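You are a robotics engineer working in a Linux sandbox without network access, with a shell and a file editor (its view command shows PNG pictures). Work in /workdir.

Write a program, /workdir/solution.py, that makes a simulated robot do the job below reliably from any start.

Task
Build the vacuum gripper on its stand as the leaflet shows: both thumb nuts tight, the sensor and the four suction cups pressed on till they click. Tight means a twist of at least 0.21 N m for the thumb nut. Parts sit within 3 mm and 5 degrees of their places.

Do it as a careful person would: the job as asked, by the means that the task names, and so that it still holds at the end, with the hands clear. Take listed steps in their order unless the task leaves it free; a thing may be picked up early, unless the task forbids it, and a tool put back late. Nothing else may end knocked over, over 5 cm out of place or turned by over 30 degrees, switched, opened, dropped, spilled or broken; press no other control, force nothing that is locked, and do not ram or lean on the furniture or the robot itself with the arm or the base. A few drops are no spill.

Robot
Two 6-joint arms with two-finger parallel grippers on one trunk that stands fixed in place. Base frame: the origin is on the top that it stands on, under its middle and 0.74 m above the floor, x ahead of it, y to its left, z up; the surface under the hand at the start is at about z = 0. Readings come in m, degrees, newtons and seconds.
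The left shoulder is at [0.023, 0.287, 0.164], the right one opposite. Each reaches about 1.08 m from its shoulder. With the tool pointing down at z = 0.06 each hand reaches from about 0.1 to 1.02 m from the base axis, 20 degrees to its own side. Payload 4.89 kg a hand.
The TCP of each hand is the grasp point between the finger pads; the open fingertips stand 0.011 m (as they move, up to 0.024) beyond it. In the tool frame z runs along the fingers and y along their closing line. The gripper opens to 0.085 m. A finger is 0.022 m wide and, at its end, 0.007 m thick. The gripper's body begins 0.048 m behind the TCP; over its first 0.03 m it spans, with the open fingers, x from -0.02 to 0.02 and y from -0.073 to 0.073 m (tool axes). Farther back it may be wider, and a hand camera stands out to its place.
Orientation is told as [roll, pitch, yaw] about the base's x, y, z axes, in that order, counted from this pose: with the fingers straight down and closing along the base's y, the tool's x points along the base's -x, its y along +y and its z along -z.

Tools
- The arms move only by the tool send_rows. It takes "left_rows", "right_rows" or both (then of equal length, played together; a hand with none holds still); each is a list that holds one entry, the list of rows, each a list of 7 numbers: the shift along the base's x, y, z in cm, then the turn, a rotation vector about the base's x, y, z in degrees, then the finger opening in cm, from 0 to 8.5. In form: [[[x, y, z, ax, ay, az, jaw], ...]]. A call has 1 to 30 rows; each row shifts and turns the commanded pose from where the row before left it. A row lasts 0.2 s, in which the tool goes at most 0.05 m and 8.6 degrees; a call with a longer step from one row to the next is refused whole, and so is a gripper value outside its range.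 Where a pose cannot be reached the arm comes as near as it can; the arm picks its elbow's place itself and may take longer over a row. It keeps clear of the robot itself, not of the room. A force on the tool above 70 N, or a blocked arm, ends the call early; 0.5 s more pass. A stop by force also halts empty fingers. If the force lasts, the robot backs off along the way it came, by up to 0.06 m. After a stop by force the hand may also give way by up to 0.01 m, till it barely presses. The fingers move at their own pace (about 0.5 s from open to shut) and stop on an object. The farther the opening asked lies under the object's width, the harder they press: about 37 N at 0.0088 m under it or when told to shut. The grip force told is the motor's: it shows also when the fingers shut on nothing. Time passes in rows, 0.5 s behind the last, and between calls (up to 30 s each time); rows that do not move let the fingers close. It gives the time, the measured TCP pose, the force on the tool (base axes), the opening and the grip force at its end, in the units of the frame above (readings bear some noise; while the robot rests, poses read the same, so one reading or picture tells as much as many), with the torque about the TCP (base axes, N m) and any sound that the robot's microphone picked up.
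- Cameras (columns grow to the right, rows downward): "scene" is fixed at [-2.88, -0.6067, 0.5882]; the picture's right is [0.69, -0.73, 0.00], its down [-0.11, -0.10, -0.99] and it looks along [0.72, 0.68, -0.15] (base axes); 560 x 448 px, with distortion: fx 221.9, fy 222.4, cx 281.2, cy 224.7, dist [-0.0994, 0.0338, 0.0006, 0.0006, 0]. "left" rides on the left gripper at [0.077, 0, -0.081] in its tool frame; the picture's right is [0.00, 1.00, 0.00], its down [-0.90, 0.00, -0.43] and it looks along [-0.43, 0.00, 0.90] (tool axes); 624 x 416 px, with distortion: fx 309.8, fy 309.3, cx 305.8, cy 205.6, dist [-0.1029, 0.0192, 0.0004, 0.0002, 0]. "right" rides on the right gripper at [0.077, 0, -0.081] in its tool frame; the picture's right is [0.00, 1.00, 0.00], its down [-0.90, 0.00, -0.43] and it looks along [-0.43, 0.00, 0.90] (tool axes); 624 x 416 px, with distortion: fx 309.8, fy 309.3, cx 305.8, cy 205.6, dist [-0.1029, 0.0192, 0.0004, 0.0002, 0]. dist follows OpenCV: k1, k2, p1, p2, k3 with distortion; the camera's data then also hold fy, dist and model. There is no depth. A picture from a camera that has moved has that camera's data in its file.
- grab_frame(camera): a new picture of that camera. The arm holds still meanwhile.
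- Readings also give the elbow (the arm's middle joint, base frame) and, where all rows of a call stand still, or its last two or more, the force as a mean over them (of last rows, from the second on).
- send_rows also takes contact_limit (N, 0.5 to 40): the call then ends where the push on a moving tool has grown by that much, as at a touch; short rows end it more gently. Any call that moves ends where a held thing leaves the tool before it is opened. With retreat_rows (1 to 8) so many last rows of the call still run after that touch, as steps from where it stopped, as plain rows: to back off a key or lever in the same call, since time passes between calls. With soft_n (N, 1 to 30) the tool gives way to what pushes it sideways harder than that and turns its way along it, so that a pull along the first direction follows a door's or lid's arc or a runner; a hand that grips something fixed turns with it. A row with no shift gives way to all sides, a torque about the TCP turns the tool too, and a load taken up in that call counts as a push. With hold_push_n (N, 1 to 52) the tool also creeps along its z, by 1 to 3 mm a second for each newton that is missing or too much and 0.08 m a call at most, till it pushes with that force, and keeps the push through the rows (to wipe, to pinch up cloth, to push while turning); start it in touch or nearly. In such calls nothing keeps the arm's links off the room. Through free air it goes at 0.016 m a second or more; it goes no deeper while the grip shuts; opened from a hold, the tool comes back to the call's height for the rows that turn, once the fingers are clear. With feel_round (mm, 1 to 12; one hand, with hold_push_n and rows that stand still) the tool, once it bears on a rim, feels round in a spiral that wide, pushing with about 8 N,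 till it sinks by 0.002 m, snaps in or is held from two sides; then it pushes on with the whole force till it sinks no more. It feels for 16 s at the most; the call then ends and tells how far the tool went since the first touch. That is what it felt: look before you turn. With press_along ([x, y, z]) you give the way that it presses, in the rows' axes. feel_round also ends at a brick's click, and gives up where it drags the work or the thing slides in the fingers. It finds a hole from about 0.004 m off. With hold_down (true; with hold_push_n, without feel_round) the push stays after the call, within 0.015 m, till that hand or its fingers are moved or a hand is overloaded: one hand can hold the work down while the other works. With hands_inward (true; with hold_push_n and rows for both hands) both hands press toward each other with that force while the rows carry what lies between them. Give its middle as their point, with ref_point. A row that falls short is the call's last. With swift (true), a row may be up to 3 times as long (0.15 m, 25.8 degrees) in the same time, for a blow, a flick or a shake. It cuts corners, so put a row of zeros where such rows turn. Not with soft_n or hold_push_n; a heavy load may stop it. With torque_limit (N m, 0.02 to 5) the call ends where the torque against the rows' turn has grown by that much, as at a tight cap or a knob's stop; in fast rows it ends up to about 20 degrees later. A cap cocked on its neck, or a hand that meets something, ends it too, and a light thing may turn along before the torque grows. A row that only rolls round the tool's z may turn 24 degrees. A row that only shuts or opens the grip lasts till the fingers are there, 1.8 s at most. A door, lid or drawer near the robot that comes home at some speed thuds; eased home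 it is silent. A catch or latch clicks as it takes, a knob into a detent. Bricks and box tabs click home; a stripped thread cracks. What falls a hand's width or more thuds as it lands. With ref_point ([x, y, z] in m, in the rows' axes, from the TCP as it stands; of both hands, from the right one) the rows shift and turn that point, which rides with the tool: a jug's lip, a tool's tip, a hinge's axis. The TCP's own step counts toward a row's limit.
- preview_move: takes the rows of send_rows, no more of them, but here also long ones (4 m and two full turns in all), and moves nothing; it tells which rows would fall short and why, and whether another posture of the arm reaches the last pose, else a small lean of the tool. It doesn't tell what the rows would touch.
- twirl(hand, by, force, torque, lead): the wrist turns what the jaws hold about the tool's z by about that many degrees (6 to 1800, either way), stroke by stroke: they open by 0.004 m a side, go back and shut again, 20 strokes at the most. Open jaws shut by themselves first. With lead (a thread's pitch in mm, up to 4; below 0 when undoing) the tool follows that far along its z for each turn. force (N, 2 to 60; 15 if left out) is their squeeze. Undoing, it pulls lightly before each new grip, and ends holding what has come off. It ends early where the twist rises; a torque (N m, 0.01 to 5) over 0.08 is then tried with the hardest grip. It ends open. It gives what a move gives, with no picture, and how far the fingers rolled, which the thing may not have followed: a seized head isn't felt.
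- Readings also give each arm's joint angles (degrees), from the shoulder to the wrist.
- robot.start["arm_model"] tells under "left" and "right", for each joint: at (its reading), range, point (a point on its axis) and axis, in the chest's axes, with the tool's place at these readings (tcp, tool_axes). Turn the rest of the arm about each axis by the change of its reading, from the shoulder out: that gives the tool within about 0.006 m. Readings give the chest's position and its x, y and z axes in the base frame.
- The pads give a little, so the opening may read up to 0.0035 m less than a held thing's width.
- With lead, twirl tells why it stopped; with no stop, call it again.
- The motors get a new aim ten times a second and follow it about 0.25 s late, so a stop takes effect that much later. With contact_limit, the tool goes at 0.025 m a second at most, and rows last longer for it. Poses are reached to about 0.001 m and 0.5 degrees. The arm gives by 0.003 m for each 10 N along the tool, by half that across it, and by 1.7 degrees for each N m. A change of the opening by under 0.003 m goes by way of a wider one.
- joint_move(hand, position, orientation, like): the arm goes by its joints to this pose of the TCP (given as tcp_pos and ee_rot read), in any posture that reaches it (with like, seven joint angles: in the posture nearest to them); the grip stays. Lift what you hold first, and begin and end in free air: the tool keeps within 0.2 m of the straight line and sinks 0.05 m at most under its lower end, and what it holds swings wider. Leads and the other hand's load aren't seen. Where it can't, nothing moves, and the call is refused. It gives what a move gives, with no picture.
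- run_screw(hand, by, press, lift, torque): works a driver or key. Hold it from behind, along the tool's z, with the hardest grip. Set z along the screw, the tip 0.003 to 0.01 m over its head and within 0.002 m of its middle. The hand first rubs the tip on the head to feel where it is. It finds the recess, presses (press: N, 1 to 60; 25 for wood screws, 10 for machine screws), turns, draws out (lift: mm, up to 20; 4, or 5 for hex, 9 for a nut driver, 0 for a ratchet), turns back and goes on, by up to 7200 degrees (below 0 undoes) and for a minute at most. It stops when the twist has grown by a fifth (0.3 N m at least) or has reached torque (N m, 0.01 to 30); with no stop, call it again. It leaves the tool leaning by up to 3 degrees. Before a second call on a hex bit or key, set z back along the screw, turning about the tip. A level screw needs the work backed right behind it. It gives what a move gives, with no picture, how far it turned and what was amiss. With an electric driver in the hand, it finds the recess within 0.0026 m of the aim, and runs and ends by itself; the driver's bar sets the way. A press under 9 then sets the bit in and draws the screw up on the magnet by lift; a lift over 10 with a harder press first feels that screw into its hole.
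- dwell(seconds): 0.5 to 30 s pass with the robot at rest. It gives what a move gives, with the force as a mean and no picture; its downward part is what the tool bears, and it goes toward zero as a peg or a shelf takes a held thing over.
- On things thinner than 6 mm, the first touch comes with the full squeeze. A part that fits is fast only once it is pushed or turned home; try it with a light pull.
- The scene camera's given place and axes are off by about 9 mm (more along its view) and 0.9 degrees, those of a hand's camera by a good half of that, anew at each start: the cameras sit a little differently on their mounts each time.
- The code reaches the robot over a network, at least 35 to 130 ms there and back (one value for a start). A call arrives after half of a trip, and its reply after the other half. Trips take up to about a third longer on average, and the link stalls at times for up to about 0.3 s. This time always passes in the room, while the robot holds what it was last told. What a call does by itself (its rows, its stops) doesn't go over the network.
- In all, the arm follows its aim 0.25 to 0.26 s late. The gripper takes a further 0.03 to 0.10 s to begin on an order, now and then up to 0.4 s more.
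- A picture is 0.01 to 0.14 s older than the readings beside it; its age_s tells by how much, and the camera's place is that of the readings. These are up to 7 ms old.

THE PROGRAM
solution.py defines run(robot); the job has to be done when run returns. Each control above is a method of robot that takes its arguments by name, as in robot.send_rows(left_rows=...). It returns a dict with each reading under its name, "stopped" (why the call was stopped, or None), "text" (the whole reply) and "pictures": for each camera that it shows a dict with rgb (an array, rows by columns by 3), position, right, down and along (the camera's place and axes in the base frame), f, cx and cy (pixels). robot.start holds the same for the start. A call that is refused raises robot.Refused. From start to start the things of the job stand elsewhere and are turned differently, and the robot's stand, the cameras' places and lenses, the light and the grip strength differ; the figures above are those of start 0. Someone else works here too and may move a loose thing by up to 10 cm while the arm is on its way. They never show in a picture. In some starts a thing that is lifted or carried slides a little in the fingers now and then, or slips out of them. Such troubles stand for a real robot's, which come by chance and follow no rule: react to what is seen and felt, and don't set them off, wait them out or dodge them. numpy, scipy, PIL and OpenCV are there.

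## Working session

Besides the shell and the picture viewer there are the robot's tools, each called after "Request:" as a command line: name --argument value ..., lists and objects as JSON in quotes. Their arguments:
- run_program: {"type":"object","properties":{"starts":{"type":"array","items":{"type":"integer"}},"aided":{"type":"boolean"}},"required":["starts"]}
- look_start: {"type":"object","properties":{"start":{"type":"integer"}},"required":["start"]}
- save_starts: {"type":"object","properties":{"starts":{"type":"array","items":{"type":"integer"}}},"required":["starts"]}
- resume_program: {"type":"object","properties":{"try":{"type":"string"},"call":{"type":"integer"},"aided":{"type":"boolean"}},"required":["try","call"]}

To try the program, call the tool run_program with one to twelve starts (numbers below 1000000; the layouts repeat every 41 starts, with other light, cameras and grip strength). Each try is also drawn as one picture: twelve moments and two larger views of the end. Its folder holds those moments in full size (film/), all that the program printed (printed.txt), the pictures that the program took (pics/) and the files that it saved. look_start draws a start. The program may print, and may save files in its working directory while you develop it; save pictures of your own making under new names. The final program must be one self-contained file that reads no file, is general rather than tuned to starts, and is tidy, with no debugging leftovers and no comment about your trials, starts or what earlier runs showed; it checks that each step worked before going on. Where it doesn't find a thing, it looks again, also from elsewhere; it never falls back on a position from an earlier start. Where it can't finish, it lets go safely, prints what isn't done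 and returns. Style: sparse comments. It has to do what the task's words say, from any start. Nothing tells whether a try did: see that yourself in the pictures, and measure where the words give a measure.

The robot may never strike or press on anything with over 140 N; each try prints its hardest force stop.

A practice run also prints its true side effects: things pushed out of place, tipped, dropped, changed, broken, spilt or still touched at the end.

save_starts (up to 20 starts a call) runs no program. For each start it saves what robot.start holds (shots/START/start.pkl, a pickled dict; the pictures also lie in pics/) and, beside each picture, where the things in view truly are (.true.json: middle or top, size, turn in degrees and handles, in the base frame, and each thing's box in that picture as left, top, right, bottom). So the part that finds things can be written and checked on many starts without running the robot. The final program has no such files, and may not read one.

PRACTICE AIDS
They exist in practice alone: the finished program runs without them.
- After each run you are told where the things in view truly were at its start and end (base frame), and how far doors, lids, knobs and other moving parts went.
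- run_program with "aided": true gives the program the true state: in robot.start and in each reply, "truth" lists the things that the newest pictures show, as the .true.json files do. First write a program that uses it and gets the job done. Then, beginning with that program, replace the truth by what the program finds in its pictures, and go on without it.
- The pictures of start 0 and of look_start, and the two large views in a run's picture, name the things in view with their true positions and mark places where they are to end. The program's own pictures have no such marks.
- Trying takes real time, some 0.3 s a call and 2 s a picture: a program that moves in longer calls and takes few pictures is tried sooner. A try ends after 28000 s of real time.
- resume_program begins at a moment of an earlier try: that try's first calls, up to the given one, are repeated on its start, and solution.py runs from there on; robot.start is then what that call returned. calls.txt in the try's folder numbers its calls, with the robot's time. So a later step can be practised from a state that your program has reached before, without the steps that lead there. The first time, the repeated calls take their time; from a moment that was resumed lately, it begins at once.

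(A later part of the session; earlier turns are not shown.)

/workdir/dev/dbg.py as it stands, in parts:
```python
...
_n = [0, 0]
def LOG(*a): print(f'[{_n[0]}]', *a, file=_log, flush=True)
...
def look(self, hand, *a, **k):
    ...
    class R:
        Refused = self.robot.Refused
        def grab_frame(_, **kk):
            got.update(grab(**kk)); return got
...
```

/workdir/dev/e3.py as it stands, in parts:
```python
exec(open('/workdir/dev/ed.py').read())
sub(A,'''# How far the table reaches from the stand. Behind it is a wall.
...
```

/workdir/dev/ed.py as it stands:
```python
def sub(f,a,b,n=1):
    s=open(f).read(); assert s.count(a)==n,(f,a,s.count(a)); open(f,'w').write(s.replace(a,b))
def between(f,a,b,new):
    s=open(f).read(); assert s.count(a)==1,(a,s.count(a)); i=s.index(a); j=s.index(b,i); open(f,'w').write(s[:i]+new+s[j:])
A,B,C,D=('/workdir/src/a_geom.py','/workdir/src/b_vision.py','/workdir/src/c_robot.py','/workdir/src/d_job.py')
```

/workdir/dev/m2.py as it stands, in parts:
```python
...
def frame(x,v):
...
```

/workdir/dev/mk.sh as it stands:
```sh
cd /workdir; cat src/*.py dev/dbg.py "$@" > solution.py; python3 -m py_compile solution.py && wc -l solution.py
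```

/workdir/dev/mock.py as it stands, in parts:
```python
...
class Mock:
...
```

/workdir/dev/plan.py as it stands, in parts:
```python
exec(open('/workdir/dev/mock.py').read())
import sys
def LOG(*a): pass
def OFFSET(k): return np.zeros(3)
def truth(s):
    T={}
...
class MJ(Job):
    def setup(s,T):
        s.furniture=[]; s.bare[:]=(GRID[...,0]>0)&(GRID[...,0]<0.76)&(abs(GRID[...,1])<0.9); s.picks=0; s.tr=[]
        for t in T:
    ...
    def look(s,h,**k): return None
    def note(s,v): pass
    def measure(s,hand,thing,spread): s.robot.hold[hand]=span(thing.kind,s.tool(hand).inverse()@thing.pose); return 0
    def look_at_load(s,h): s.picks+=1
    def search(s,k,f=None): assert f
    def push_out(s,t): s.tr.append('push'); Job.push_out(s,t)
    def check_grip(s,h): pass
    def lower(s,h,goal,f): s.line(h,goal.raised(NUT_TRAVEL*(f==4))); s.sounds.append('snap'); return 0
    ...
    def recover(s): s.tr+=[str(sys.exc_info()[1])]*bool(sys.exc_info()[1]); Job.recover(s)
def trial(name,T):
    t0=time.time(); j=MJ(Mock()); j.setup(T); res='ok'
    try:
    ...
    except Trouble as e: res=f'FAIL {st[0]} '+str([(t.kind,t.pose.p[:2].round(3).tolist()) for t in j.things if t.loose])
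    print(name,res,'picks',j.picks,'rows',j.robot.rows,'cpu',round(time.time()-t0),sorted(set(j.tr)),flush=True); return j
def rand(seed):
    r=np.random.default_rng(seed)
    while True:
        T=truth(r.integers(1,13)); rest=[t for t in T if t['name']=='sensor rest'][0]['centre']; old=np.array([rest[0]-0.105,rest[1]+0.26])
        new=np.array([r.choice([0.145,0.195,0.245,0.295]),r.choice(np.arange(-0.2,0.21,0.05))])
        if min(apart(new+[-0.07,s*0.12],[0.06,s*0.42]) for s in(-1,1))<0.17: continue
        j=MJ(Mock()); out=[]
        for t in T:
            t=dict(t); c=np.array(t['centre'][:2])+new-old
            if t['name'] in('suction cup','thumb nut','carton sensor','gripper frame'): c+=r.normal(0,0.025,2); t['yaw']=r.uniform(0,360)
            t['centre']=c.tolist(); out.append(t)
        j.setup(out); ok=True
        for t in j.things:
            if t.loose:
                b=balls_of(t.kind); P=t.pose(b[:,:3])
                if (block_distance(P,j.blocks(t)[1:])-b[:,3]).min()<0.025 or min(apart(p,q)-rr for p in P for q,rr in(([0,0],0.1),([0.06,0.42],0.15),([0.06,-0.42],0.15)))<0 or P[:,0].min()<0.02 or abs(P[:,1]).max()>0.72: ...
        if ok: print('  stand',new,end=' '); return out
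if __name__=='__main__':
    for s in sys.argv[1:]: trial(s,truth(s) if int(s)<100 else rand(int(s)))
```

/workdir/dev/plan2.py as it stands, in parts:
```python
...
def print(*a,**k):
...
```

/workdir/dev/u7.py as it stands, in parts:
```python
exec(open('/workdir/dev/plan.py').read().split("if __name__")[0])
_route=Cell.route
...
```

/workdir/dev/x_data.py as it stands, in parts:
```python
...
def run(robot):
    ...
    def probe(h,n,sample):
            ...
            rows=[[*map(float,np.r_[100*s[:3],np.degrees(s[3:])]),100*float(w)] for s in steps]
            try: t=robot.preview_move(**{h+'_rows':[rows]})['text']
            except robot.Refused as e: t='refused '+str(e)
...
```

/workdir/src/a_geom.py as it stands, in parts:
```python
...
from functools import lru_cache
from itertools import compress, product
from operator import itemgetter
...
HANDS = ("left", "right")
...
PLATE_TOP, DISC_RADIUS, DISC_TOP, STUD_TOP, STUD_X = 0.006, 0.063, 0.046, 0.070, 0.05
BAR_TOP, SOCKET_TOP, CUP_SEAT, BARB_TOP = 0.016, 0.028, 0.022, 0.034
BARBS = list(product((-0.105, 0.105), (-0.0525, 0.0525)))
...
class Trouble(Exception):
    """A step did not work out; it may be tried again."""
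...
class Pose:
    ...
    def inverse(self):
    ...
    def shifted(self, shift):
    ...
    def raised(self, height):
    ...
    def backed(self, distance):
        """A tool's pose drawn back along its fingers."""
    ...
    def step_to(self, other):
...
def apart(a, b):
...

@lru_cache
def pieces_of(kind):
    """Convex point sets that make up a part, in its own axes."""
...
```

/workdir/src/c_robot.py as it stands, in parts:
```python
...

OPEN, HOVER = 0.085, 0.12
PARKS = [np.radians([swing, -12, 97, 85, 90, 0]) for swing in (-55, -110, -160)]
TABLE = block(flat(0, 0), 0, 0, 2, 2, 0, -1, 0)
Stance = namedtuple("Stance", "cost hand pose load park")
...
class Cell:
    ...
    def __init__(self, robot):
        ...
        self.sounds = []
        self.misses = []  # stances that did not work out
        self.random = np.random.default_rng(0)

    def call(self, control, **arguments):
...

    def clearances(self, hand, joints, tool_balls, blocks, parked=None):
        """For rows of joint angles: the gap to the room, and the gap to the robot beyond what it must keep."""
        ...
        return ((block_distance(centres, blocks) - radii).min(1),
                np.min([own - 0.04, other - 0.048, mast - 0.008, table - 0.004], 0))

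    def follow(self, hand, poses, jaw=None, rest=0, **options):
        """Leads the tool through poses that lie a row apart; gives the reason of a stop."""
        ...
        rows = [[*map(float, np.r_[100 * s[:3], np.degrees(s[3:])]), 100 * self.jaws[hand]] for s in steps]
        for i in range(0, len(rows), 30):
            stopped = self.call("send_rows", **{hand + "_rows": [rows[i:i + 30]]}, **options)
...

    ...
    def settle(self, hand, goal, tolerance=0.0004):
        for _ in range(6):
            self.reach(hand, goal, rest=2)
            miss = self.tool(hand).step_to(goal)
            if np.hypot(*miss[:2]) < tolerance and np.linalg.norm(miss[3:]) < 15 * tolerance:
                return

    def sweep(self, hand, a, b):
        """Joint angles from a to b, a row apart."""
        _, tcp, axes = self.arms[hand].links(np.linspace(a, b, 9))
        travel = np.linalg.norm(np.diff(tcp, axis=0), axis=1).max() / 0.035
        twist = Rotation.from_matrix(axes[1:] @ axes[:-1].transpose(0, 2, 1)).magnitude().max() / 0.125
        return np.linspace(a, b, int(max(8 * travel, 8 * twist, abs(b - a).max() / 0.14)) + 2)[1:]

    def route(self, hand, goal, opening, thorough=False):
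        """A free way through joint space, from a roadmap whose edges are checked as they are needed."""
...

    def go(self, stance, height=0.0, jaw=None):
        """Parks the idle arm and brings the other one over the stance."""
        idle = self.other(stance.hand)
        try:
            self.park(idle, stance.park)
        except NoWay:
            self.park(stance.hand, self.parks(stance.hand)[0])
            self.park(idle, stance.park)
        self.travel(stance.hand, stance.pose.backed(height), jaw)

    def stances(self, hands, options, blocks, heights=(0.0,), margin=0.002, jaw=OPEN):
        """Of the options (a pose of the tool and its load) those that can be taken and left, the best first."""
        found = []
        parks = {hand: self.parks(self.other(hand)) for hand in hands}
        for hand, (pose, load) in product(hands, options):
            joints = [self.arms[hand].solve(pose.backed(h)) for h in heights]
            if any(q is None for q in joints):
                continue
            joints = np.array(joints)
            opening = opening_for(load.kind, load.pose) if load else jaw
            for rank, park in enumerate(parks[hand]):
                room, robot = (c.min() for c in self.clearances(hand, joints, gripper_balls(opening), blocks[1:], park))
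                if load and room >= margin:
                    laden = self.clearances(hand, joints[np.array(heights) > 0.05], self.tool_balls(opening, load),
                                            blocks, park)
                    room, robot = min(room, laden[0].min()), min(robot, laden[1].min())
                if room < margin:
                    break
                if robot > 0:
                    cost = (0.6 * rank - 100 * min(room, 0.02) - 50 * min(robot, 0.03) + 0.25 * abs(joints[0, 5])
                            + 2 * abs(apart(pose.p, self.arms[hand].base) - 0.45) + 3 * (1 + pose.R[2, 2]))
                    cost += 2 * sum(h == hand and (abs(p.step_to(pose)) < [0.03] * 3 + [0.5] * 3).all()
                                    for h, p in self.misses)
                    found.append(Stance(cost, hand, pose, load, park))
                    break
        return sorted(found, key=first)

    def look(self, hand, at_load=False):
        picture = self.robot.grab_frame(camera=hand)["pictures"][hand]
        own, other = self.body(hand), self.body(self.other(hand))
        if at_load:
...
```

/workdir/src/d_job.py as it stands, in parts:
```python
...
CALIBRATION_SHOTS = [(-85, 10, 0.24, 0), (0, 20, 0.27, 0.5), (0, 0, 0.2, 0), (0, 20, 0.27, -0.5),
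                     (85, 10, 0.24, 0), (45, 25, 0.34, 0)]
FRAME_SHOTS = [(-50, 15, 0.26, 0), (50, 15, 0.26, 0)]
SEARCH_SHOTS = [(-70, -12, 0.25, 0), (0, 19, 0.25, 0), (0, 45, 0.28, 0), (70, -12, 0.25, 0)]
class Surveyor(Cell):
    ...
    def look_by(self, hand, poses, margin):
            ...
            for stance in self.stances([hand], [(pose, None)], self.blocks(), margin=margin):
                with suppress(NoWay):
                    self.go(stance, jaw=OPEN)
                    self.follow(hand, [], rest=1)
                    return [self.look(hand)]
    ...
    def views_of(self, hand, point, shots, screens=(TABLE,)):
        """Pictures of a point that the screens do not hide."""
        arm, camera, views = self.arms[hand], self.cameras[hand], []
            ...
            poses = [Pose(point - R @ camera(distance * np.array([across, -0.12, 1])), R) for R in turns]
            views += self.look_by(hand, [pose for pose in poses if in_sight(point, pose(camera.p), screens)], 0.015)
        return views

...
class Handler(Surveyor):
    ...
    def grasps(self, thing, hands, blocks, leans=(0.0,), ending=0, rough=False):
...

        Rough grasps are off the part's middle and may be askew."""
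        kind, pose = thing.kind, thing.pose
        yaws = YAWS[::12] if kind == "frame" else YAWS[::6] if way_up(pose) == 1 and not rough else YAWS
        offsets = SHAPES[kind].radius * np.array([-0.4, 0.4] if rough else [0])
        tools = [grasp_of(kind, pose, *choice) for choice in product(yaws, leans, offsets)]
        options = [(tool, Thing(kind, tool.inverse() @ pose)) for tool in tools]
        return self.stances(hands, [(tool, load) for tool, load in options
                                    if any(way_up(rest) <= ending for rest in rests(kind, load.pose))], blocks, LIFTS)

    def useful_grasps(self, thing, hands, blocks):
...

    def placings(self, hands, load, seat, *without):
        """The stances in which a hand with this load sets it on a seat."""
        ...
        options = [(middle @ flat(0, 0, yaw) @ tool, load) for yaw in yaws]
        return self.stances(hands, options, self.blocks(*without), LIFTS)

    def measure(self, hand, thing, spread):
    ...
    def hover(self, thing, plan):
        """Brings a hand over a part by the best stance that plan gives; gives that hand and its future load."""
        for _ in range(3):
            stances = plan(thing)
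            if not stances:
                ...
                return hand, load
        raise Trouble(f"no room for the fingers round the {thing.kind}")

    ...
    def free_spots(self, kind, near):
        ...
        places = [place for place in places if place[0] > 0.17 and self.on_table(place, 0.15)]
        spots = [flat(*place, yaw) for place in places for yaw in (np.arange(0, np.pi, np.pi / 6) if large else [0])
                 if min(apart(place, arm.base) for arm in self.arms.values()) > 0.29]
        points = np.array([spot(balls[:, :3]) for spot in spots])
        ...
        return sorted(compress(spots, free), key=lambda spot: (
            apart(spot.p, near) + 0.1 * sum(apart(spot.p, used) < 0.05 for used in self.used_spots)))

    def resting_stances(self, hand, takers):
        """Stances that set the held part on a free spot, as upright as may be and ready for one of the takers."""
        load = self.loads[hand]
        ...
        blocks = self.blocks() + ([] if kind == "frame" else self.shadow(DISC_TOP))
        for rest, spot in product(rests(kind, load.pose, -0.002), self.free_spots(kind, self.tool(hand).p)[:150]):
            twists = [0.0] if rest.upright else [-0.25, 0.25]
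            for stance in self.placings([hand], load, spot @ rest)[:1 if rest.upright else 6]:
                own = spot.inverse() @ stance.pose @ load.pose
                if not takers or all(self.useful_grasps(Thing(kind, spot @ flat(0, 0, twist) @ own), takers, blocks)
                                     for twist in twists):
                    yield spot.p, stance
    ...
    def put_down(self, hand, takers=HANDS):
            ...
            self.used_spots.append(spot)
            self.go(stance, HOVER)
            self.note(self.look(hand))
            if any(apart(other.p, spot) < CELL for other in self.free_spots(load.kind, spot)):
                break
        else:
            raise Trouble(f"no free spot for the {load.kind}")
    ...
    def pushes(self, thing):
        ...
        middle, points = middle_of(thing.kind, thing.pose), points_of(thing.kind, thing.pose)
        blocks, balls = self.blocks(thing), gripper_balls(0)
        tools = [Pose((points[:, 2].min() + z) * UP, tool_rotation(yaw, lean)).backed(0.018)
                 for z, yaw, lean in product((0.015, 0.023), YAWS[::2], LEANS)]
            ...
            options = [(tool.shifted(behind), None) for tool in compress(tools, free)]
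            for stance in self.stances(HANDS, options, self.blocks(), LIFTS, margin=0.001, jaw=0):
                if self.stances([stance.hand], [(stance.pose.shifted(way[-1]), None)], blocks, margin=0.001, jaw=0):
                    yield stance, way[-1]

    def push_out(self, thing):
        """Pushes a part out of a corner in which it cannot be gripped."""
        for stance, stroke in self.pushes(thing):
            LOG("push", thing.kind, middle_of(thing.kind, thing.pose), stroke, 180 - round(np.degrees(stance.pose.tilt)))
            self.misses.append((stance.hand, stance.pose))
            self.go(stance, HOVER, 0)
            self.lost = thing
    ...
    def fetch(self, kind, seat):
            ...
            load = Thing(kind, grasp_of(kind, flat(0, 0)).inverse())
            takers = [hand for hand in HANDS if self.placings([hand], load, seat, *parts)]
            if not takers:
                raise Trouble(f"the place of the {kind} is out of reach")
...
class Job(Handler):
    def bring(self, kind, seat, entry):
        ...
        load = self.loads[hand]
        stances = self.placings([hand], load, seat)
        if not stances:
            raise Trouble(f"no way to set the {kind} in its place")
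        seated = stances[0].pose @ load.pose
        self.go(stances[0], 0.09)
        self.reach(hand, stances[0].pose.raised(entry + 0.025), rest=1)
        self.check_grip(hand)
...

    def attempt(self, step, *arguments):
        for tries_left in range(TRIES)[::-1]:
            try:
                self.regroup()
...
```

```bash
cd /workdir && cat > dev/e4.py <<'E'
exec(open('/workdir/dev/ed.py').read())
sub(C,'''OPEN, HOVER = 0.085, 0.12
''','''OPEN, HOVER = 0.085, 0.12
SLACK = 0.024  # how much nearer than usual an arm may try to come to the robot's own links
''')
sub(C,'''        self.misses = []  # stances that did not work out
''','''        self.misses = []  # stances that did not work out
        self.dead_ends = []  # stances to which there is no way
''')
sub(C,'''    def clearances(self, hand, joints, tool_balls, blocks, parked=None):''','''    def clearances(self, hand, joints, tool_balls, blocks, parked=None, slack=0.0):''')
sub(C,"np.min([own - 0.04, other - 0.048, mast","np.min([own - 0.04 + slack, other - 0.048 + slack, mast")
between(C,'    def follow(','        for i in range(0, len(rows), 30):','''    def rows(self, hand, poses):
        steps = [a.step_to(b) for a, b in zip([self.tool(hand)] + poses, poses)]
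        return [[*map(float, np.r_[100 * s[:3], np.degrees(s[3:])]), 100 * self.jaws[hand]] for s in steps]

    def follow(self, hand, poses, jaw=None, rest=0, **options):
        """Leads the tool through poses that lie a row apart; gives the reason of a stop."""
        if jaw is not None:
            self.jaws[hand] = jaw
        rows = self.rows(hand, poses) + [[0.0] * 6 + [100 * self.jaws[hand]]] * rest
''')
between(C,'    def go(self, stance','    def look(self','''    def go(self, stance, height=0.0, jaw=None):
        """Parks the idle arm and brings the other one over the stance; tells whether there was a way."""
        idle = self.other(stance.hand)
        try:
            try:
                self.park(idle, stance.park)
            except NoWay:
                self.park(stance.hand, self.parks(stance.hand)[0])
                self.park(idle, stance.park)
            self.travel(stance.hand, stance.pose.backed(height), jaw)
            return True
        except NoWay:
            self.dead_ends.append(stance)
            return False

    def gets_down(self, stance):
        """Asks the robot whether its own links let the hand go on to the stance."""
        rows = self.rows(stance.hand, [stance.pose.backed(height) for height in (0.06, 0.03, 0.0)])
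        if "short" not in self.robot.preview_move(**{stance.hand + "_rows": [rows]})["text"]:
            return True
        self.dead_ends += [stance._replace(park=park) for park in PARKS]
        return False

    def stances(self, hands, options, blocks, heights=(0.0,), margin=0.002, jaw=OPEN, slack=0.0):
        """Of the options (a pose of the tool and its load) those that can be taken and left, the best first."""
        found = []
        parks = {hand: self.parks(self.other(hand)) for hand in hands}
        for hand, (pose, load) in product(hands, options):
            joints = [self.arms[hand].solve(pose.backed(h)) for h in heights]
            if any(q is None for q in joints):
                continue
            joints = np.array(joints)
            opening = opening_for(load.kind, load.pose) if load else jaw
            shut_off = [end.park for end in self.dead_ends if end.hand == hand
                        and np.linalg.norm(end.pose.backed(Arm.HAND).p - pose.backed(Arm.HAND).p) < 0.03]
            for rank, park in enumerate(parks[hand]):
                room, robot = np.min(self.clearances(hand, joints, gripper_balls(opening), blocks[1:], park, slack), 1)
                if load and room >= margin:
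                    laden = self.clearances(hand, joints[np.array(heights) > 0.05], self.tool_balls(opening, load),
                                            blocks, park, slack)
                    room, robot = min(room, laden[0].min()), min(robot, laden[1].min())
                if room < margin:
                    break
                if robot > 0 and all(park is not other for other in shut_off):
                    cost = (0.6 * rank - 100 * min(room, 0.02) - 50 * min(robot, 0.03) - 200 * min(robot, slack)
                            + 0.25 * abs(joints[0, 5]) + 2 * abs(apart(pose.p, self.arms[hand].base) - 0.45)
                            + 3 * (1 + pose.R[2, 2]))
                    cost += 2 * sum(h == hand and (abs(p.step_to(pose)) < [0.03] * 3 + [0.5] * 3).all()
                                    for h, p in self.misses)
                    found.append(Stance(cost, hand, pose, load, park))
                    break
        return sorted(found, key=first)

''')
sub(D,'''                with suppress(NoWay):
                    self.go(stance, jaw=OPEN)
                    self.follow''','''                if self.go(stance, jaw=OPEN):
                    self.follow''')
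sub(D,'''        Rough grasps are off the part's middle and may be askew."""''','''        Rough grasps may be off the part's middle, askew or very near the robot's own links."""''')
sub(D,"np.array([-0.4, 0.4] if rough else [0])","np.array([-0.4, 0, 0.4] if rough else [0])")
sub(D,'''        return self.stances(hands, [(tool, load) for tool, load in options
                                    if any(way_up(rest) <= ending for rest in rests(kind, load.pose))], blocks, LIFTS)
''','''        options = [(tool, load) for tool, load in options
                   if any(way_up(rest) <= ending for rest in rests(kind, load.pose))]
        return self.stances(hands, options, blocks, LIFTS, slack=SLACK * rough)
''')
between(D,'''        for _ in range(3):
            stances = plan(thing)''','        raise Trouble(f"no room for the fingers','''        for _ in range(6):
            stances = plan(thing)
            if not stances:
                raise Trouble(f"the {thing.kind} cannot be reached")
            _, hand, pose, load, park = stances[0]
            if not self.go(stances[0], HOVER, OPEN if thing.kind == "frame" else opening_for(load.kind, load.pose)):
                continue
            self.misses.append((hand, pose))
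            self.measure(hand, thing, 0.014)
            option = thing.pose @ load.pose.inverse(), load
            stances = self.stances([hand], [option], self.blocks(thing), LIFTS, slack=SLACK)
            if stances and stances[0].park is park and self.gets_down(stances[0]):
                return hand, load
''')
sub(D,'''            self.go(stance, HOVER)
            self.note(self.look(hand))
            if any(apart(other.p, spot) < CELL for other in self.free_spots(load.kind, spot)):
                break
''','''            if self.go(stance, HOVER):
                self.note(self.look(hand))
                if any(apart(other.p, spot) < CELL for other in self.free_spots(load.kind, spot)):
                    break
''')
sub(D,'''            for stance in self.stances(HANDS, options, self.blocks(), LIFTS, margin=0.001, jaw=0):
                if self.stances([stance.hand], [(stance.pose.shifted(way[-1]), None)], blocks, margin=0.001, jaw=0):
''','''            for stance in self.stances(HANDS, options, self.blocks(), LIFTS, **tight):
                if self.stances([stance.hand], [(stance.pose.shifted(way[-1]), None)], blocks, **tight):
''')
sub(D,'''        blocks, balls = self.blocks(thing), gripper_balls(0)
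''','''        blocks, balls, tight = self.blocks(thing), gripper_balls(0), dict(margin=0.001, jaw=0, slack=SLACK)
''')
sub(D,'''        for stance, stroke in self.pushes(thing):
            self.misses.append((stance.hand, stance.pose))
            self.go(stance, HOVER, 0)
''','''        for stance, stroke in islice(self.pushes(thing), 12):
            self.misses.append((stance.hand, stance.pose))
            if not (self.go(stance, HOVER, 0) and self.gets_down(stance)):
                continue
''')
sub(A,"from itertools import compress, product","from itertools import compress, islice, product")
sub(D,'''        stances = self.placings([hand], load, seat)
        if not stances:
            raise Trouble(f"no way to set the {kind} in its place")
        seated = stances[0].pose @ load.pose
        self.go(stances[0], 0.09)
''','''        for _ in PARKS:
            stances = self.placings([hand], load, seat)
            if stances and self.go(stances[0], 0.09):
                break
        else:
            raise Trouble(f"no way to set the {kind} in its place")
        seated = stances[0].pose @ load.pose
''')
sub(D,'''    def attempt(self, step, *arguments):
''','''    def attempt(self, step, *arguments):
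        self.dead_ends.clear()
''')
s=open('/workdir/dev/mock.py').read()
if 'preview_move' not in s:
    s+='''    def preview_move(s,**k):
        (n,(rows,)),=k.items(); h=n[:-5]; c=s.cell; P=c.tool(h)
        for r in rows: P=P.stepped(np.r_[np.array(r[:3])/100,np.radians(r[3:6])])
        cl=c.clearances(h,s.arms[h].solve(P),gripper_balls(r[6]/100),[TABLE],slack=SLACK)[1][0]
        s.previews=getattr(s,'previews',0)+(cl<SLACK-0.002)
        return {'text':'short' if cl<np.random.uniform(0,0.01) and cl<c.clearances(h,s.arms[h].solve(P),gripper_balls(r[6]/100),[TABLE],slack=1)[1][0] else 'ok'}
'''
    open('/workdir/dev/mock.py','w').write(s)
    sub('/workdir/dev/plan.py',"        s.furniture=[]; s.bare[:]=(GRID[...,0]>0)&(GRID[...,0]<0.76)&(abs(GRID[...,1])<0.9);","        s.robot.cell=s; s.furniture=[]; s.bare[:]=True;")
E
python3 dev/e4.py; grep -n "self.go(" src/*.py | cut -c1-120; (timeout 500 python3 dev/plan.py 24 26 > /tmp/a.txt 2>&1 & timeout 500 python3 dev/plan.py 30 > /tmp/b.txt 2>&1; wait); cat /tmp/a.txt /tmp/b.txt
```

```text
src/d_job.py:67:                if self.go(stance, jaw=OPEN):
src/d_job.py:266:            if not self.go(stances[0], HOVER, OPEN if thing.kind == "frame" else opening_for(load.kind,
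src/d_job.py:374:            if self.go(stance, HOVER):
src/d_job.py:414:            self.go(stance, HOVER, 0)
src/d_job.py:492:        self.go(stances[0], 0.09)
Traceback (most recent call last):
  File "/workdir/dev/plan.py", line 71, in <module>
    for s in sys.argv[1:]: trial(s,truth(s) if int(s)<100 else rand(int(s)))
                           ~~~~~^^^^^^^^^^^^^^^^^^^^^^^^^^^^^^^^^^^^^^^^^^^^
  File "/workdir/dev/plan.py", line 49, in trial
    for st in j.steps()[1:]: j.attempt(*st[1:])
                             ~~~~~~~~~^^^^^^^^^
  File "<string>", line 1745, in attempt
  File "<string>", line 1633, in mount_frame
  File "<string>", line 1604, in bring
  File "<string>", line 1575, in fetch
  File "<string>", line 1420, in pick
  File "<string>", line 1395, in grip
  File "<string>", line 1390, in hover
  File "<string>", line 1075, in gets_down
AttributeError: 'Mock' object has no attribute 'preview_move'
Traceback (most recent call last):
  File "/workdir/dev/plan.py", line 71, in <module>
    for s in sys.argv[1:]: trial(s,truth(s) if int(s)<100 else rand(int(s)))
                           ~~~~~^^^^^^^^^^^^^^^^^^^^^^^^^^^^^^^^^^^^^^^^^^^^
  File "/workdir/dev/plan.py", line 49, in trial
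    for st in j.steps()[1:]: j.attempt(*st[1:])
                             ~~~~~~~~~^^^^^^^^^
  File "<string>", line 1745, in attempt
  File "<string>", line 1633, in mount_frame
  File "<string>", line 1604, in bring
  File "<string>", line 1565, in fetch
  File "<string>", line 1555, in make_room
  File "<string>", line 1420, in pick
  File "<string>", line 1395, in grip
  File "<string>", line 1390, in hover
  File "<string>", line 1075, in gets_down
AttributeError: 'Mock' object has no attribute 'preview_move'Traceback (most recent call last):
  File "/workdir/dev/e4.py", line 120, in <module>
    sub(D,'''        for stance, stroke in self.pushes(thing):
    ~~~^^^^^^^^^^^^^^^^^^^^^^^^^^^^^^^^^^^^^^^^^^^^^^^^^^^^^^^
                self.misses.append((stance.hand, stance.pose))
                ^^^^^^^^^^^^^^^^^^^^^^^^^^^^^^^^^^^^^^^^^^^^^^
    ...<4 lines>...
                    continue
                    ^^^^^^^^
    ''')
    ^^^^
  File "<string>", line 2, in sub
AssertionError: ('/workdir/src/d_job.py', '        for stance, stroke in self.pushes(thing):\n            self.misses.append((stance.hand, stance.pose))\n            self.go(stance, HOVER, 0)\n', 0)
```

```bash
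cd /workdir && python3 - <<'E'
s=open('dev/e4.py').read()
i=s.index('sub(A,"from itertools')
t="exec(open('/workdir/dev/ed.py').read())\n"+'''sub(D,"in self.pushes(thing):","in islice(self.pushes(thing), 12):")
sub(D,"            self.go(stance, HOVER, 0)\\n","            if not (self.go(stance, HOVER, 0) and self.gets_down(stance)):\\n                continue\\n")
'''+s[i:]
open('dev/e5.py','w').write(t)
E
python3 dev/e5.py; grep -n "self.go(" src/*.py | cut -c1-120; (timeout 500 python3 dev/plan.py 24 26 > /tmp/a.txt 2>&1 & timeout 500 python3 dev/plan.py 30 > /tmp/b.txt 2>&1; wait); cat /tmp/a.txt /tmp/b.txt
```

```text
src/d_job.py:67:                if self.go(stance, jaw=OPEN):
src/d_job.py:266:            if not self.go(stances[0], HOVER, OPEN if thing.kind == "frame" else opening_for(load.kind,
src/d_job.py:374:            if self.go(stance, HOVER):
src/d_job.py:414:            if not (self.go(stance, HOVER, 0) and self.gets_down(stance)):
src/d_job.py:491:            if stances and self.go(stances[0], 0.09):
24 ok picks 8 rows 1008 cpu 22 []
26 ok picks 10 rows 1171 cpu 34 []
Trying again: the place of the cup is out of reach.
Trying again: the place of the cup is out of reach.
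Trying again: the place of the cup is out of reach.
Trying again: the place of the cup is out of reach.
Trying again: the place of the cup is out of reach.
Trying again: the place of the cup is out of reach.
Trying again: the place of the cup is out of reach.
Trying again: the place of the cup is out of reach.
Trying again: the place of the cup is out of reach.
30 FAIL suction cup 3 [('cup', [0.359, -0.108]), ('cup', [0.052, -0.191])] picks 9 rows 1003 cpu 20 ['left 5 views', 'right 3 views', 'the place of the cup is out of reach']
```

```bash
cd /workdir && cat > dev/u8.py <<'E'
exec(open('/workdir/dev/plan.py').read().split("if __name__")[0])
j=MJ(Mock()); j.setup(truth(30)); j.things=[t for t in j.things if not t.loose]
j.frame=Thing('frame',j.stand.pose.raised(DISC_TOP),loose=False); j.things.append(j.frame)
load=Thing('cup',grasp_of('cup',flat(0,0)).inverse())
print('parks',{h:[round(np.degrees(p[0])) for p in j.parks(h)] for h in HANDS})
for x,y in BARBS:
    seat=j.frame.pose@flat(x,y,z=CUP_SEAT); print(seat.p)
    for h in HANDS:
        for park in PARKS+[np.radians([s,a,b,a+b,90,0]) for s,a,b in((-130,-12,97),(-135,0,100),(-110,15,75),(-135,15,85))]:
            best=[]
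            for yaw in YAWS:
                P=flat(*seat.p[:2],yaw,seat.p[2])@load.pose.inverse(); q=[j.arms[h].solve(P.backed(d)) for d in LIFTS]
                if any(a is None for a in q): continue
                c=np.min(j.clearances(h,np.array(q),gripper_balls(0.067),j.blocks()[1:],park),1); best.append((min(c[0]-0.002,c[1]),*c,np.degrees(yaw)))
            print('  ',h,np.degrees(park[:3]).round(),np.array(max(best or [0])).round(3), 'park room',j.clearances(j.other(h),park,gripper_balls(OPEN),j.blocks())[0].round(3))
            if h=='right': break
E
python3 dev/u8.py
```

```text
parks {'left': [-55, -110], 'right': [-55, -110]}
[ 0.257 -0.305  0.068]
   left [-55. -12.  97.] [  -0.064    0.017   -0.064 -120.   ] park room [0.028]
   left [-110.  -12.   97.] [ -0.034   0.017  -0.034 165.   ] park room [0.097]
   left [-160.  -12.   97.] [  0.015   0.017   0.015 165.   ] park room [-0.091]
   left [-130.  -12.   97.] [  0.002   0.017   0.002 165.   ] park room [0.055]
   left [-135.    0.  100.] [  0.015   0.017   0.052 -90.   ] park room [-0.022]
   left [-110.   15.   75.] [   0.015    0.017    0.017 -150.   ] park room [0.075]
   left [-135.   15.   85.] [  0.015   0.017   0.052 -90.   ] park room [-0.1]
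   right [-55. -12.  97.] [  -0.062   -0.06     0.034 -150.   ] park room [0.102]
[ 0.152 -0.305  0.068]
   left [-55. -12.  97.] [ -0.13    0.017  -0.13  165.   ] park room [0.028]
   left [-110.  -12.   97.] [ -0.053   0.017  -0.053 165.   ] park room [0.097]
   left [-160.  -12.   97.] [ -0.031   0.017  -0.031 165.   ] park room [-0.091]
   left [-130.  -12.   97.] [ -0.049   0.017  -0.049 165.   ] park room [0.055]
   left [-135.    0.  100.] [ -0.01    0.017  -0.01  -90.   ] park room [-0.022]
   left [-110.   15.   75.] [  -0.02     0.017   -0.02  -150.   ] park room [0.075]
   left [-135.   15.   85.] [ -0.01    0.017  -0.01  -90.   ] park room [-0.1]
   right [-55. -12.  97.] 0 park room [0.102]
[ 0.257 -0.095  0.068]
   left [-55. -12.  97.] [  0.017   0.019   0.08  135.   ] park room [0.028]
   left [-110.  -12.   97.] [  0.017   0.019   0.147 165.   ] park room [0.097]
   left [-160.  -12.   97.] [  0.017   0.019   0.147 165.   ] park room [-0.091]
   left [-130.  -12.   97.] [  0.017   0.019   0.147 165.   ] park room [0.055]
   left [-135.    0.  100.] [  0.017   0.019   0.147 165.   ] park room [-0.022]
   left [-110.   15.   75.] [  0.017   0.019   0.147 165.   ] park room [0.075]
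   left [-135.   15.   85.] [  0.017   0.019   0.147 165.   ] park room [-0.1]
   right [-55. -12.  97.] [  0.003   0.005   0.134 165.   ] park room [0.102]
[ 0.152 -0.095  0.068]
   left [-55. -12.  97.] [  0.015   0.017   0.041 165.   ] park room [0.028]
   left [-110.  -12.   97.] [  0.015   0.017   0.061 165.   ] park room [0.097]
   left [-160.  -12.   97.] [  0.015   0.017   0.061 165.   ] park room [-0.091]
   left [-130.  -12.   97.] [  0.015   0.017   0.061 165.   ] park room [0.055]
   left [-135.    0.  100.] [  0.015   0.017   0.061 165.   ] park room [-0.022]
   left [-110.   15.   75.] [  0.015   0.017   0.061 165.   ] park room [0.075]
   left [-135.   15.   85.] [  0.015   0.017   0.061 165.   ] park room [-0.1]
   right [-55. -12.  97.] [ -0.015  -0.013   0.085 150.   ] park room [0.102]
```

```bash
cd /workdir && cat > dev/e6.py <<'E'
exec(open('/workdir/dev/ed.py').read())
sub(C,'''PARKS = [np.radians([swing, -12, 97, 85, 90, 0]) for swing in (-55, -110, -160)]
''','''PARKS = [np.radians([swing, shoulder, forearm - shoulder, forearm, 90, 0])
         for swing, shoulder, forearm in ((-55, -12, 85), (-110, -12, 85), (-160, -12, 85), (-135, 5, 45))]
''')
between(C,'''            for rank, park in enumerate(parks[hand]):''','        return sorted(found, key=first)','''            choices = []
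            for rank, park in enumerate(parks[hand]):
                room, robot = np.min(self.clearances(hand, joints, gripper_balls(opening), blocks[1:], park, slack), 1)
                if load and room >= margin:
                    laden = self.clearances(hand, joints[np.array(heights) > 0.05], self.tool_balls(opening, load),
                                            blocks, park, slack)
                    room, robot = min(room, laden[0].min()), min(robot, laden[1].min())
                if room < margin:
                    break
                if robot > 0 and all(park is not other for other in shut_off):
                    cost = (0.6 * rank - 100 * min(room, 0.02) - 50 * min(robot, 0.03) - 200 * min(robot, slack)
                            + 0.25 * abs(joints[0, 5]) + 2 * abs(apart(pose.p, self.arms[hand].base) - 0.45)
                            + 3 * (1 + pose.R[2, 2]))
                    cost += 2 * sum(h == hand and (abs(p.step_to(pose)) < [0.03] * 3 + [0.5] * 3).all()
                                    for h, p in self.misses)
                    choices.append(Stance(cost, hand, pose, load, park))
                    if robot > slack:
                        break
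            found += sorted(choices, key=first)[:1]
''')
sub(D,"    def placings(self, hands, load, seat, *without):","    def placings(self, hands, load, seat, *without, slack=0.0):")
sub(D,"        return self.stances(hands, options, self.blocks(*without), LIFTS)\n","        return self.stances(hands, options, self.blocks(*without), LIFTS, slack=slack)\n")
sub(D,'''            takers = [hand for hand in HANDS if self.placings([hand], load, seat, *parts)]
''','''            takers = {stance.hand for stance in self.placings(HANDS, load, seat, *parts)
                      or self.placings(HANDS, load, seat, *parts, slack=SLACK)}
''')
sub(D,'''            stances = self.placings([hand], load, seat)
            if stances and self.go(stances[0], 0.09):
''','''            stances = self.placings([hand], load, seat) or self.placings([hand], load, seat, slack=SLACK)
            if stances and self.go(stances[0], 0.09) and self.gets_down(stances[0]):
''')
sub(D,'''                     (85, 10, 0.24, 0), (45, 25, 0.34, 0)]
''','''                     (85, 10, 0.24, 0), (45, 25, 0.34, 0), (0, 42, 0.27, 0), (-45, 38, 0.3, 0.3),
                     (45, 42, 0.26, -0.3), (0, 35, 0.34, 0.4), (-20, 50, 0.3, -0.4)]
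''')
sub(D,'''        """Pictures of a point that the screens do not hide."""''','''        """Up to six pictures of a point that the screens do not hide."""''')
sub(D,'''            views += self.look_by(hand, [pose for pose in poses if in_sight(point, pose(camera.p), screens)], 0.015)
''','''            if len(views) < 6:
                views += self.look_by(hand, [pose for pose in poses if in_sight(point, pose(camera.p), screens)], 0.015)
''')
E
python3 dev/e6.py; python3 - <<'E'
s=open('/workdir/dev/plan.py').read()
i=s.index('def rand('); j=s.index("if __name__")
s=s[:i]+'''def rand(seed):
    r=np.random.default_rng(seed)
    while True:
        T=truth(r.choice([*range(1,13),20,21,22,26,27,30])); rest=[t for t in T if t['name']=='sensor rest'][0]
        old=flat(*rest['centre'][:2],np.radians(rest['yaw'])+np.pi/2)@flat(-0.105,0.26)
        y=r.choice(np.arange(-0.2,0.21,0.05))
        new=flat(r.choice([0.105,0.155,0.205,0.255]),y,np.pi) if seed%2 else flat(r.choice([0.145,0.195,0.245,0.295]),y)
        if min(apart(new.p[:2]+[-0.0525,s*0.105],[0.06,s*0.42]) for s in(-1,1))<0.14 or apart(new.p,[0,0])<0.14: continue
        M=new@old.inverse(); j=MJ(Mock()); out=[]
        for t in T:
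            t=dict(t); c=M([*t['centre'][:2],0])[:2]; t['yaw']+=np.degrees(M.yaw)
            if t['name'] in('suction cup','thumb nut','carton sensor','gripper frame'): c+=r.normal(0,0.025,2); t['yaw']=r.uniform(0,360)
            t['centre']=c.tolist(); out.append(t)
        j.setup(out); ok=True
        feet=[block(flat(*q),0,0,0,0,rr,0,0.3) for q,rr in(([0,0],0.054),([0.06,0.42],0.075),([0.06,-0.42],0.075))]
        if min(block_distance(block_points(b),feet).min() for b in j.clutter())<0.024: continue
        if min(block_distance(MAST[:,:3],j.furniture)-MAST[:,3])<0.02: continue
        for t in j.things:
            if t.loose:
                b=balls_of(t.kind); P=t.pose(b[:,:3])
                if (block_distance(P,j.blocks(t)[1:])-b[:,3]).min()<0.025 or P[:,0].min()<0.02 or not j.on_table(t.pose.p,0.02): ok=False
        if ok: print('  stand',new.p[:2],'rev'*(seed%2),end=' '); return out
'''+s[j:]
s=s.replace("print(name,res,'picks',j.picks,","print(name,res,'picks',j.picks,'tight',getattr(j.robot,'previews',0),").replace("def trial(name,T):","TRIES=2\ndef trial(name,T):")
open('/workdir/dev/plan.py','w').write(s)
E
(timeout 550 python3 dev/plan.py 24 26 101 103 105 107 109 111 > /tmp/a.txt 2>&1 & timeout 550 python3 dev/plan.py 30 100 102 104 106 108 110 112 > /tmp/b.txt 2>&1; wait); cat /tmp/a.txt /tmp/b.txt | cut -c1-330
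```

```text
24 ok picks 8 tight 2 rows 1008 cpu 23 []
26 ok picks 10 tight 1 rows 1171 cpu 41 []
  stand [ 0.205 -0.2  ] rev Trying again: the frame cannot be gripped as it is needed.
101 ok picks 17 tight 2 rows 1678 cpu 43 ['the frame cannot be gripped as it is needed']
30 ok picks 11 tight 2 rows 1098 cpu 21 []
  stand [ 0.295 -0.2  ]  100 ok picks 10 tight 0 rows 1201 cpu 18 []
  stand [ 0.295 -0.1  ]  102 ok picks 10 tight 1 rows 1220 cpu 34 []
  stand [ 0.295 -0.   ]  104 ok picks 8 tight 1 rows 883 cpu 10 []
  stand [ 0.245 -0.   ]  106 ok picks 9 tight 2 rows 1106 cpu 20 []
  stand [0.295 0.15 ]  108 ok picks 8 tight 0 rows 1116 cpu 12 []
  stand [ 0.295 -0.1  ]  110 ok picks 10 tight 0 rows 1068 cpu 18 []
  stand [0.295 0.1  ]  112 ok picks 9 tight 0 rows 1281 cpu 14 []
```

```bash
cd /workdir && python3 - <<'E'
s=open('/workdir/dev/plan.py').read()
s=s.replace("def truth(s):","@lru_cache\ndef truth(s):")
s=s.replace("M=new@old.inverse(); j=MJ(Mock()); out=[]","M=new@old.inverse(); out=[]")
s=s.replace("    r=np.random.default_rng(seed)\n","    r=np.random.default_rng(seed); j=MJ(Mock()); j.shift=lambda *a,**k:None\n")
s=s.replace("        j.setup(out); ok=True\n","        j.things=[]; j.setup(out); ok=True\n")
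s=s.replace("        if min(block_distance(block_points(b),feet).min() for b in j.clutter())<0.024: continue\n","        if any(block_distance(block_points(b),feet).min()<0.024 for b in j.clutter()): continue\n")
s=s.replace("c=M([*t['centre'][:2],0])[:2]; t['yaw']+=np.degrees(M.yaw)\n","c=M([*t['centre'][:2],0])[:2]; t['yaw']+=np.degrees(M.yaw)\n            if t['name']=='leaflet': c+=r.normal(0,0.02,2)\n")
s=s.replace("    def look_at_load(s,h): s.picks+=1\n","    def look_at_load(s,h):\n        s.picks+=1\n        if os.environ.get('V'): print('  pick',h,s.loads[h].kind,(s.tool(h)@s.loads[h].pose).p[:2],round(np.degrees((s.tool(h)@s.loads[h].pose).yaw)),'lean',180-round(np.degrees(s.tool(h).tilt)),'park',np.degrees(s.joints(s.other(h))[0]).round())\n")
s=s.replace("import sys\n","import sys,os\n",1)
open('/workdir/dev/plan.py','w').write(s)
E
(V=1 timeout 550 python3 dev/plan.py 30 101 > /tmp/a.txt 2>&1 & timeout 550 python3 dev/plan.py 103 105 107 109 111 113 > /tmp/b.txt 2>&1; wait); cat /tmp/a.txt /tmp/b.txt | cut -c1-330
```

```text
  pick left nut [ 0.132 -0.139] 88 lean 0 park -135.0
  pick right frame [ 0.299 -0.522] -106 lean 0 park -55.0
  pick left frame [ 0.352 -0.406] 60 lean 0 park -55.0
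  pick left nut [0.288 0.01 ] 60 lean 0 park -110.0
  pick left nut [0.042 0.084] -91 lean 33 park -110.0
  pick left nut [0.192 0.074] -132 lean 0 park -110.0
  pick left sensor [0.22  0.154] -179 lean 0 park -110.0
  pick left cup [0.407 0.105] 31 lean 0 park -110.0
  pick left cup [ 0.177 -0.015] -34 lean 0 park -110.0
  pick left cup [ 0.359 -0.108] -25 lean 0 park -110.0
  pick left cup [ 0.052 -0.191] 140 lean 0 park -135.0
30 ok picks 11 tight 2 rows 1098 cpu 23 []
  stand [ 0.205 -0.15 ] rev   pick left cup [0.124 0.002] 97 lean 33 park -135.0
  pick right frame [ 0.293 -0.501] 173 lean 20 park -55.0
  pick left frame [ 0.352 -0.406] -115 lean 0 park -55.0
  pick left nut [ 0.111 -0.093] -84 lean 0 park -110.0
  pick left nut [0.081 0.207] 177 lean 33 park -110.0
  pick left nut [0.256 0.106] -178 lean 0 park -110.0
  pick left sensor [0.212 0.191] 163 lean 20 park -110.0
  pick left sensor [0.256 0.17 ] 161 lean 0 park -110.0
  pick left cup [0.408 0.161] -76 lean 0 park -110.0
  pick left cup [0.192 0.042] 53 lean 0 park -110.0
  pick left cup [ 0.353 -0.094] 156 lean 0 park -110.0
  pick left cup [ 0.047 -0.134] 120 lean 20 park -110.0
  pick left cup [0.256 0.042] -127 lean 0 park -110.0
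101 ok picks 13 tight 1 rows 1271 cpu 22 []
  stand [ 0.205 -0.2  ] rev 103 ok picks 9 tight 1 rows 1070 cpu 13 []
  stand [ 0.205 -0.15 ] rev 105 ok picks 12 tight 2 rows 1301 cpu 22 []
  stand [ 0.205 -0.15 ] rev 107 ok picks 12 tight 1 rows 1411 cpu 30 []
  stand [ 0.205 -0.2  ] rev 109 ok picks 10 tight 3 rows 1194 cpu 18 []
  stand [ 0.205 -0.2  ] rev Trying again: the frame cannot be gripped as it is needed.
111 ok picks 15 tight 2 rows 1629 cpu 45 ['the frame cannot be gripped as it is needed']
  stand [ 0.205 -0.2  ] rev 113 ok picks 10 tight 3 rows 1328 cpu 20 []
```

```bash
cd /workdir && V=1 timeout 550 python3 dev/plan.py 111 2>&1 | cut -c1-200
```

```text
  stand [ 0.205 -0.2  ] rev   pick right frame [ 0.291 -0.551] 75 lean 45 park -55.0
  pick right frame [ 0.239 -0.662] 0 lean 28 park -55.0
  pick right frame [ 0.337 -0.662] 180 lean 28 park -55.0
  pick right frame [ 0.175 -0.694] 0 lean 28 park -55.0
  pick right frame [ 0.273 -0.694] 180 lean 28 park -55.0
Trying again: the frame cannot be gripped as it is needed.
  pick right frame [ 0.175 -0.694] 0 lean 28 park -55.0
  pick right frame [ 0.303 -0.598] 0 lean 28 park -55.0
  pick left frame [ 0.352 -0.406] -128 lean 0 park -55.0
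  pick left nut [ 0.111 -0.144] 73 lean 0 park -110.0
  pick left nut [0.043 0.105] 46 lean 0 park -110.0
  pick left sensor [0.238 0.17 ] 50 lean 0 park -110.0
  pick left cup [0.396 0.071] 3 lean 0 park -110.0
  pick left cup [ 0.196 -0.017] -98 lean 0 park -110.0
  pick left cup [ 0.352 -0.129] -48 lean 0 park -110.0
  pick left cup [ 0.055 -0.19 ] 171 lean 0 park -135.0
111 ok picks 15 tight 2 rows 1629 cpu 41 ['the frame cannot be gripped as it is needed']
```

```bash
cd /workdir && cat > dev/u9.py <<'E'
exec(open('/workdir/dev/plan.py').read().split("if __name__")[0])
j=MJ(Mock()); j.setup(rand(111))
_pd=Handler.put_down
def pd(s,hand,takers=HANDS):
    _pd(s,hand,takers); t=s.things[-1]
    print(takers,t.pose.p,t.pose.tilt,len(s.grasps(t,takers,s.blocks(t))),len(s.dead_ends))
    if len(s.used_spots)>2: sys.exit()
Handler.put_down=pd
j.attempt(j.mount_frame)
E
timeout 500 python3 dev/u9.py
```

```text
  stand [ 0.205 -0.2  ] rev {'left'} [ 0.239 -0.662  0.12 ] 1.5707963267948966 0 0
{'left'} [ 0.337 -0.662  0.12 ] 1.5707963267948966 0 0
{'left'} [ 0.175 -0.694  0.12 ] 1.5707963267948963 0 0
```

```bash
cd /workdir && cat > dev/e7.py <<'E'
exec(open('/workdir/dev/ed.py').read())
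sub(D,'''        spots = [flat(*place, yaw) for place in places for yaw in (np.arange(0, np.pi, np.pi / 6) if large else [0])
                 if min''','''        yaws = YAWS[:12:2] if large else [0]
        spots = [flat(*place, yaw) for place, yaw in product(places, yaws)
                 if min''')
sub(D,"for used in self.used_spots)))\n","for used in self.used_spots)))[:150 * len(yaws)]\n")
sub(D,'''        for rest, spot in product(rests(kind, load.pose, -0.002), self.free_spots(kind, self.tool(hand).p)[:150]):
''','''        ways = [rest for rest in rests(kind, load.pose, -0.002) if kind != "frame" or rest.upright]
        choices = [takers, HANDS] if len(takers) == 1 else [takers]
        for rest, hands, spot in product(ways, choices, self.free_spots(kind, self.tool(hand).p)):
''')
sub(D,'''                if not takers or all(self.useful_grasps(Thing(kind, spot @ flat(0, 0, twist) @ own), takers, blocks)
                                     for twist in twists):''','''                if not hands or all(self.useful_grasps(Thing(kind, spot @ flat(0, 0, twist) @ own), hands, blocks)
                                    for twist in twists):''')
sub(D,'''ready for one of the takers."""''','''best ready for a taker."""''')
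E
python3 dev/e7.py; (V=1 timeout 550 python3 dev/plan.py 111 > /tmp/a.txt 2>&1; timeout 480 python3 dev/plan.py $(seq 115 2 141) >> /tmp/a.txt 2>&1) & timeout 560 python3 dev/plan.py $(seq 114 2 170) > /tmp/b.txt 2>&1; wait; cat /tmp/a.txt /tmp/b.txt | cut -c1-330
```

```text
  stand [ 0.205 -0.2  ] rev   pick right frame [ 0.291 -0.551] 75 lean 45 park -55.0
  pick left frame [ 0.352 -0.406] -126 lean 0 park -55.0
  pick left nut [ 0.111 -0.144] 73 lean 0 park -110.0
  pick left nut [0.043 0.105] 46 lean 0 park -110.0
  pick left sensor [0.238 0.17 ] 50 lean 0 park -110.0
  pick left cup [0.396 0.071] 3 lean 0 park -110.0
  pick left cup [ 0.196 -0.017] -98 lean 0 park -110.0
  pick left cup [ 0.352 -0.129] -48 lean 0 park -110.0
  pick left cup [ 0.055 -0.19 ] 171 lean 0 park -135.0
111 ok picks 9 tight 2 rows 1045 cpu 19 []
  stand [ 0.205 -0.2  ] rev 115 ok picks 10 tight 2 rows 991 cpu 16 ['right 5 views']
  stand [ 0.205 -0.2  ] rev 117 ok picks 11 tight 2 rows 1356 cpu 22 []
  stand [ 0.205 -0.15 ] rev 119 ok picks 11 tight 1 rows 1190 cpu 25 []
  stand [ 0.205 -0.2  ] rev 121 ok picks 12 tight 3 rows 1166 cpu 19 []
  stand [ 0.205 -0.15 ] rev 123 ok picks 12 tight 0 rows 1274 cpu 31 []
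  stand [ 0.205 -0.2  ] rev 125 ok picks 8 tight 4 rows 1019 cpu 10 []
  stand [ 0.205 -0.2  ] rev 127 ok picks 9 tight 4 rows 1044 cpu 22 []
  stand [0.295 0.1  ]  114 ok picks 8 tight 0 rows 961 cpu 10 []
  stand [0.195 0.2  ]  116 ok picks 10 tight 1 rows 1291 cpu 39 []
  stand [ 0.295 -0.1  ]  118 ok picks 11 tight 0 rows 1110 cpu 19 []
  stand [ 0.245 -0.2  ]  120 ok picks 13 tight 0 rows 1541 cpu 30 []
  stand [ 0.295 -0.1  ]  122 ok picks 11 tight 0 rows 1111 cpu 26 []
  stand [0.295 0.05 ]  124 ok picks 11 tight 2 rows 1177 cpu 21 []
  stand [ 0.295 -0.   ]  126 ok picks 12 tight 0 rows 1278 cpu 30 []
  stand [ 0.295 -0.05 ]  128 ok picks 11 tight 0 rows 1084 cpu 21 []
  stand [ 0.295 -0.1  ]  130 ok picks 11 tight 0 rows 1192 cpu 23 []
  stand [0.295 0.1  ]  132 ok picks 8 tight 0 rows 958 cpu 13 []
  stand [0.295 0.15 ]  134 ok picks 9 tight 0 rows 1118 cpu 15 []
  stand [ 0.245 -0.1  ]  136 ok picks 9 tight 2 rows 991 cpu 13 []
  stand [ 0.245 -0.2  ]  138 ok picks 10 tight 1 rows 1247 cpu 33 []
  stand [ 0.195 -0.15 ]  140 ok picks 11 tight 1 rows 1182 cpu 36 []
  stand [0.295 0.2  ]  142 ok picks 9 tight 0 rows 1249 cpu 12 []
  stand [ 0.295 -0.1  ]  144 ok picks 10 tight 1 rows 1217 cpu 16 []
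  stand [ 0.245 -0.05 ]  146 ok picks 10 tight 0 rows 1015 cpu 17 []
  stand [0.295 0.1  ]  148 ok picks 9 tight 1 rows 1103 cpu 15 []
  stand [0.295 0.1  ]  150 ok picks 8 tight 1 rows 1021 cpu 13 []
  stand [0.295 0.05 ]  152 ok picks 10 tight 1 rows 1019 cpu 20 []
  stand [ 0.245 -0.05 ]  154 ok picks 10 tight 0 rows 1089 cpu 19 []
  stand [0.295 0.05 ]  156 ok picks 10 tight 0 rows 1223 cpu 21 []
  stand [ 0.295 -0.15 ]  158 ok picks 10 tight 0 rows 1224 cpu 14 []
  stand [ 0.295 -0.1  ]  160 ok picks 10 tight 0 rows 1077 cpu 20 []
  stand [ 0.245 -0.2  ]  162 ok picks 9 tight 0 rows 1013 cpu 18 []
  stand [0.245 0.15 ]  164 ok picks 8 tight 0 rows 1142 cpu 9 []
  stand [ 0.295 -0.2  ]  166 ok picks 12 tight 0 rows 1285 cpu 25 []
```

```bash
cd /workdir && python3 - <<'E'
exec(open('/workdir/dev/ed.py').read())
sub(D,'''            takers = {stance.hand for stance in self.placings(HANDS, load, seat, *parts)
                      or self.placings(HANDS, load, seat, *parts, slack=SLACK)}
''','''            placings = self.placings(HANDS, load, seat, *parts) or self.placings(HANDS, load, seat, *parts, slack=SLACK)
            takers = sorted({stance.hand for stance in placings})
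''')
s=open('dev/dbg.py').read()
s=s.replace("        def grab_frame(_, **kk):","        def grab_frame(_, **kk):")
s+='''
_go = Cell.go
def go(self, stance, *a, **k):
    r = _go(self, stance, *a, **k)
    if not r: LOG('  NO WAY', stance.hand, stance.pose.p, np.degrees(stance.park[0]))
    return r
Cell.go = go
_gd = Cell.gets_down
def gets_down(self, stance):
    r = _gd(self, stance); _n[0] += 1
    cl = self.clearances(stance.hand, self.arms[stance.hand].solve(stance.pose), gripper_balls(self.jaws[stance.hand]), [TABLE])[1][0]
    if not r or cl < 0: LOG('  TIGHT', r, stance.hand, stance.pose.p, round(1e3 * cl), np.degrees(stance.park[0]))
    return r
Cell.gets_down = gets_down
'''
open('dev/dbg.py','w').write(s)
E
sh dev/mk.sh
```

```text
1889 solution.py
```

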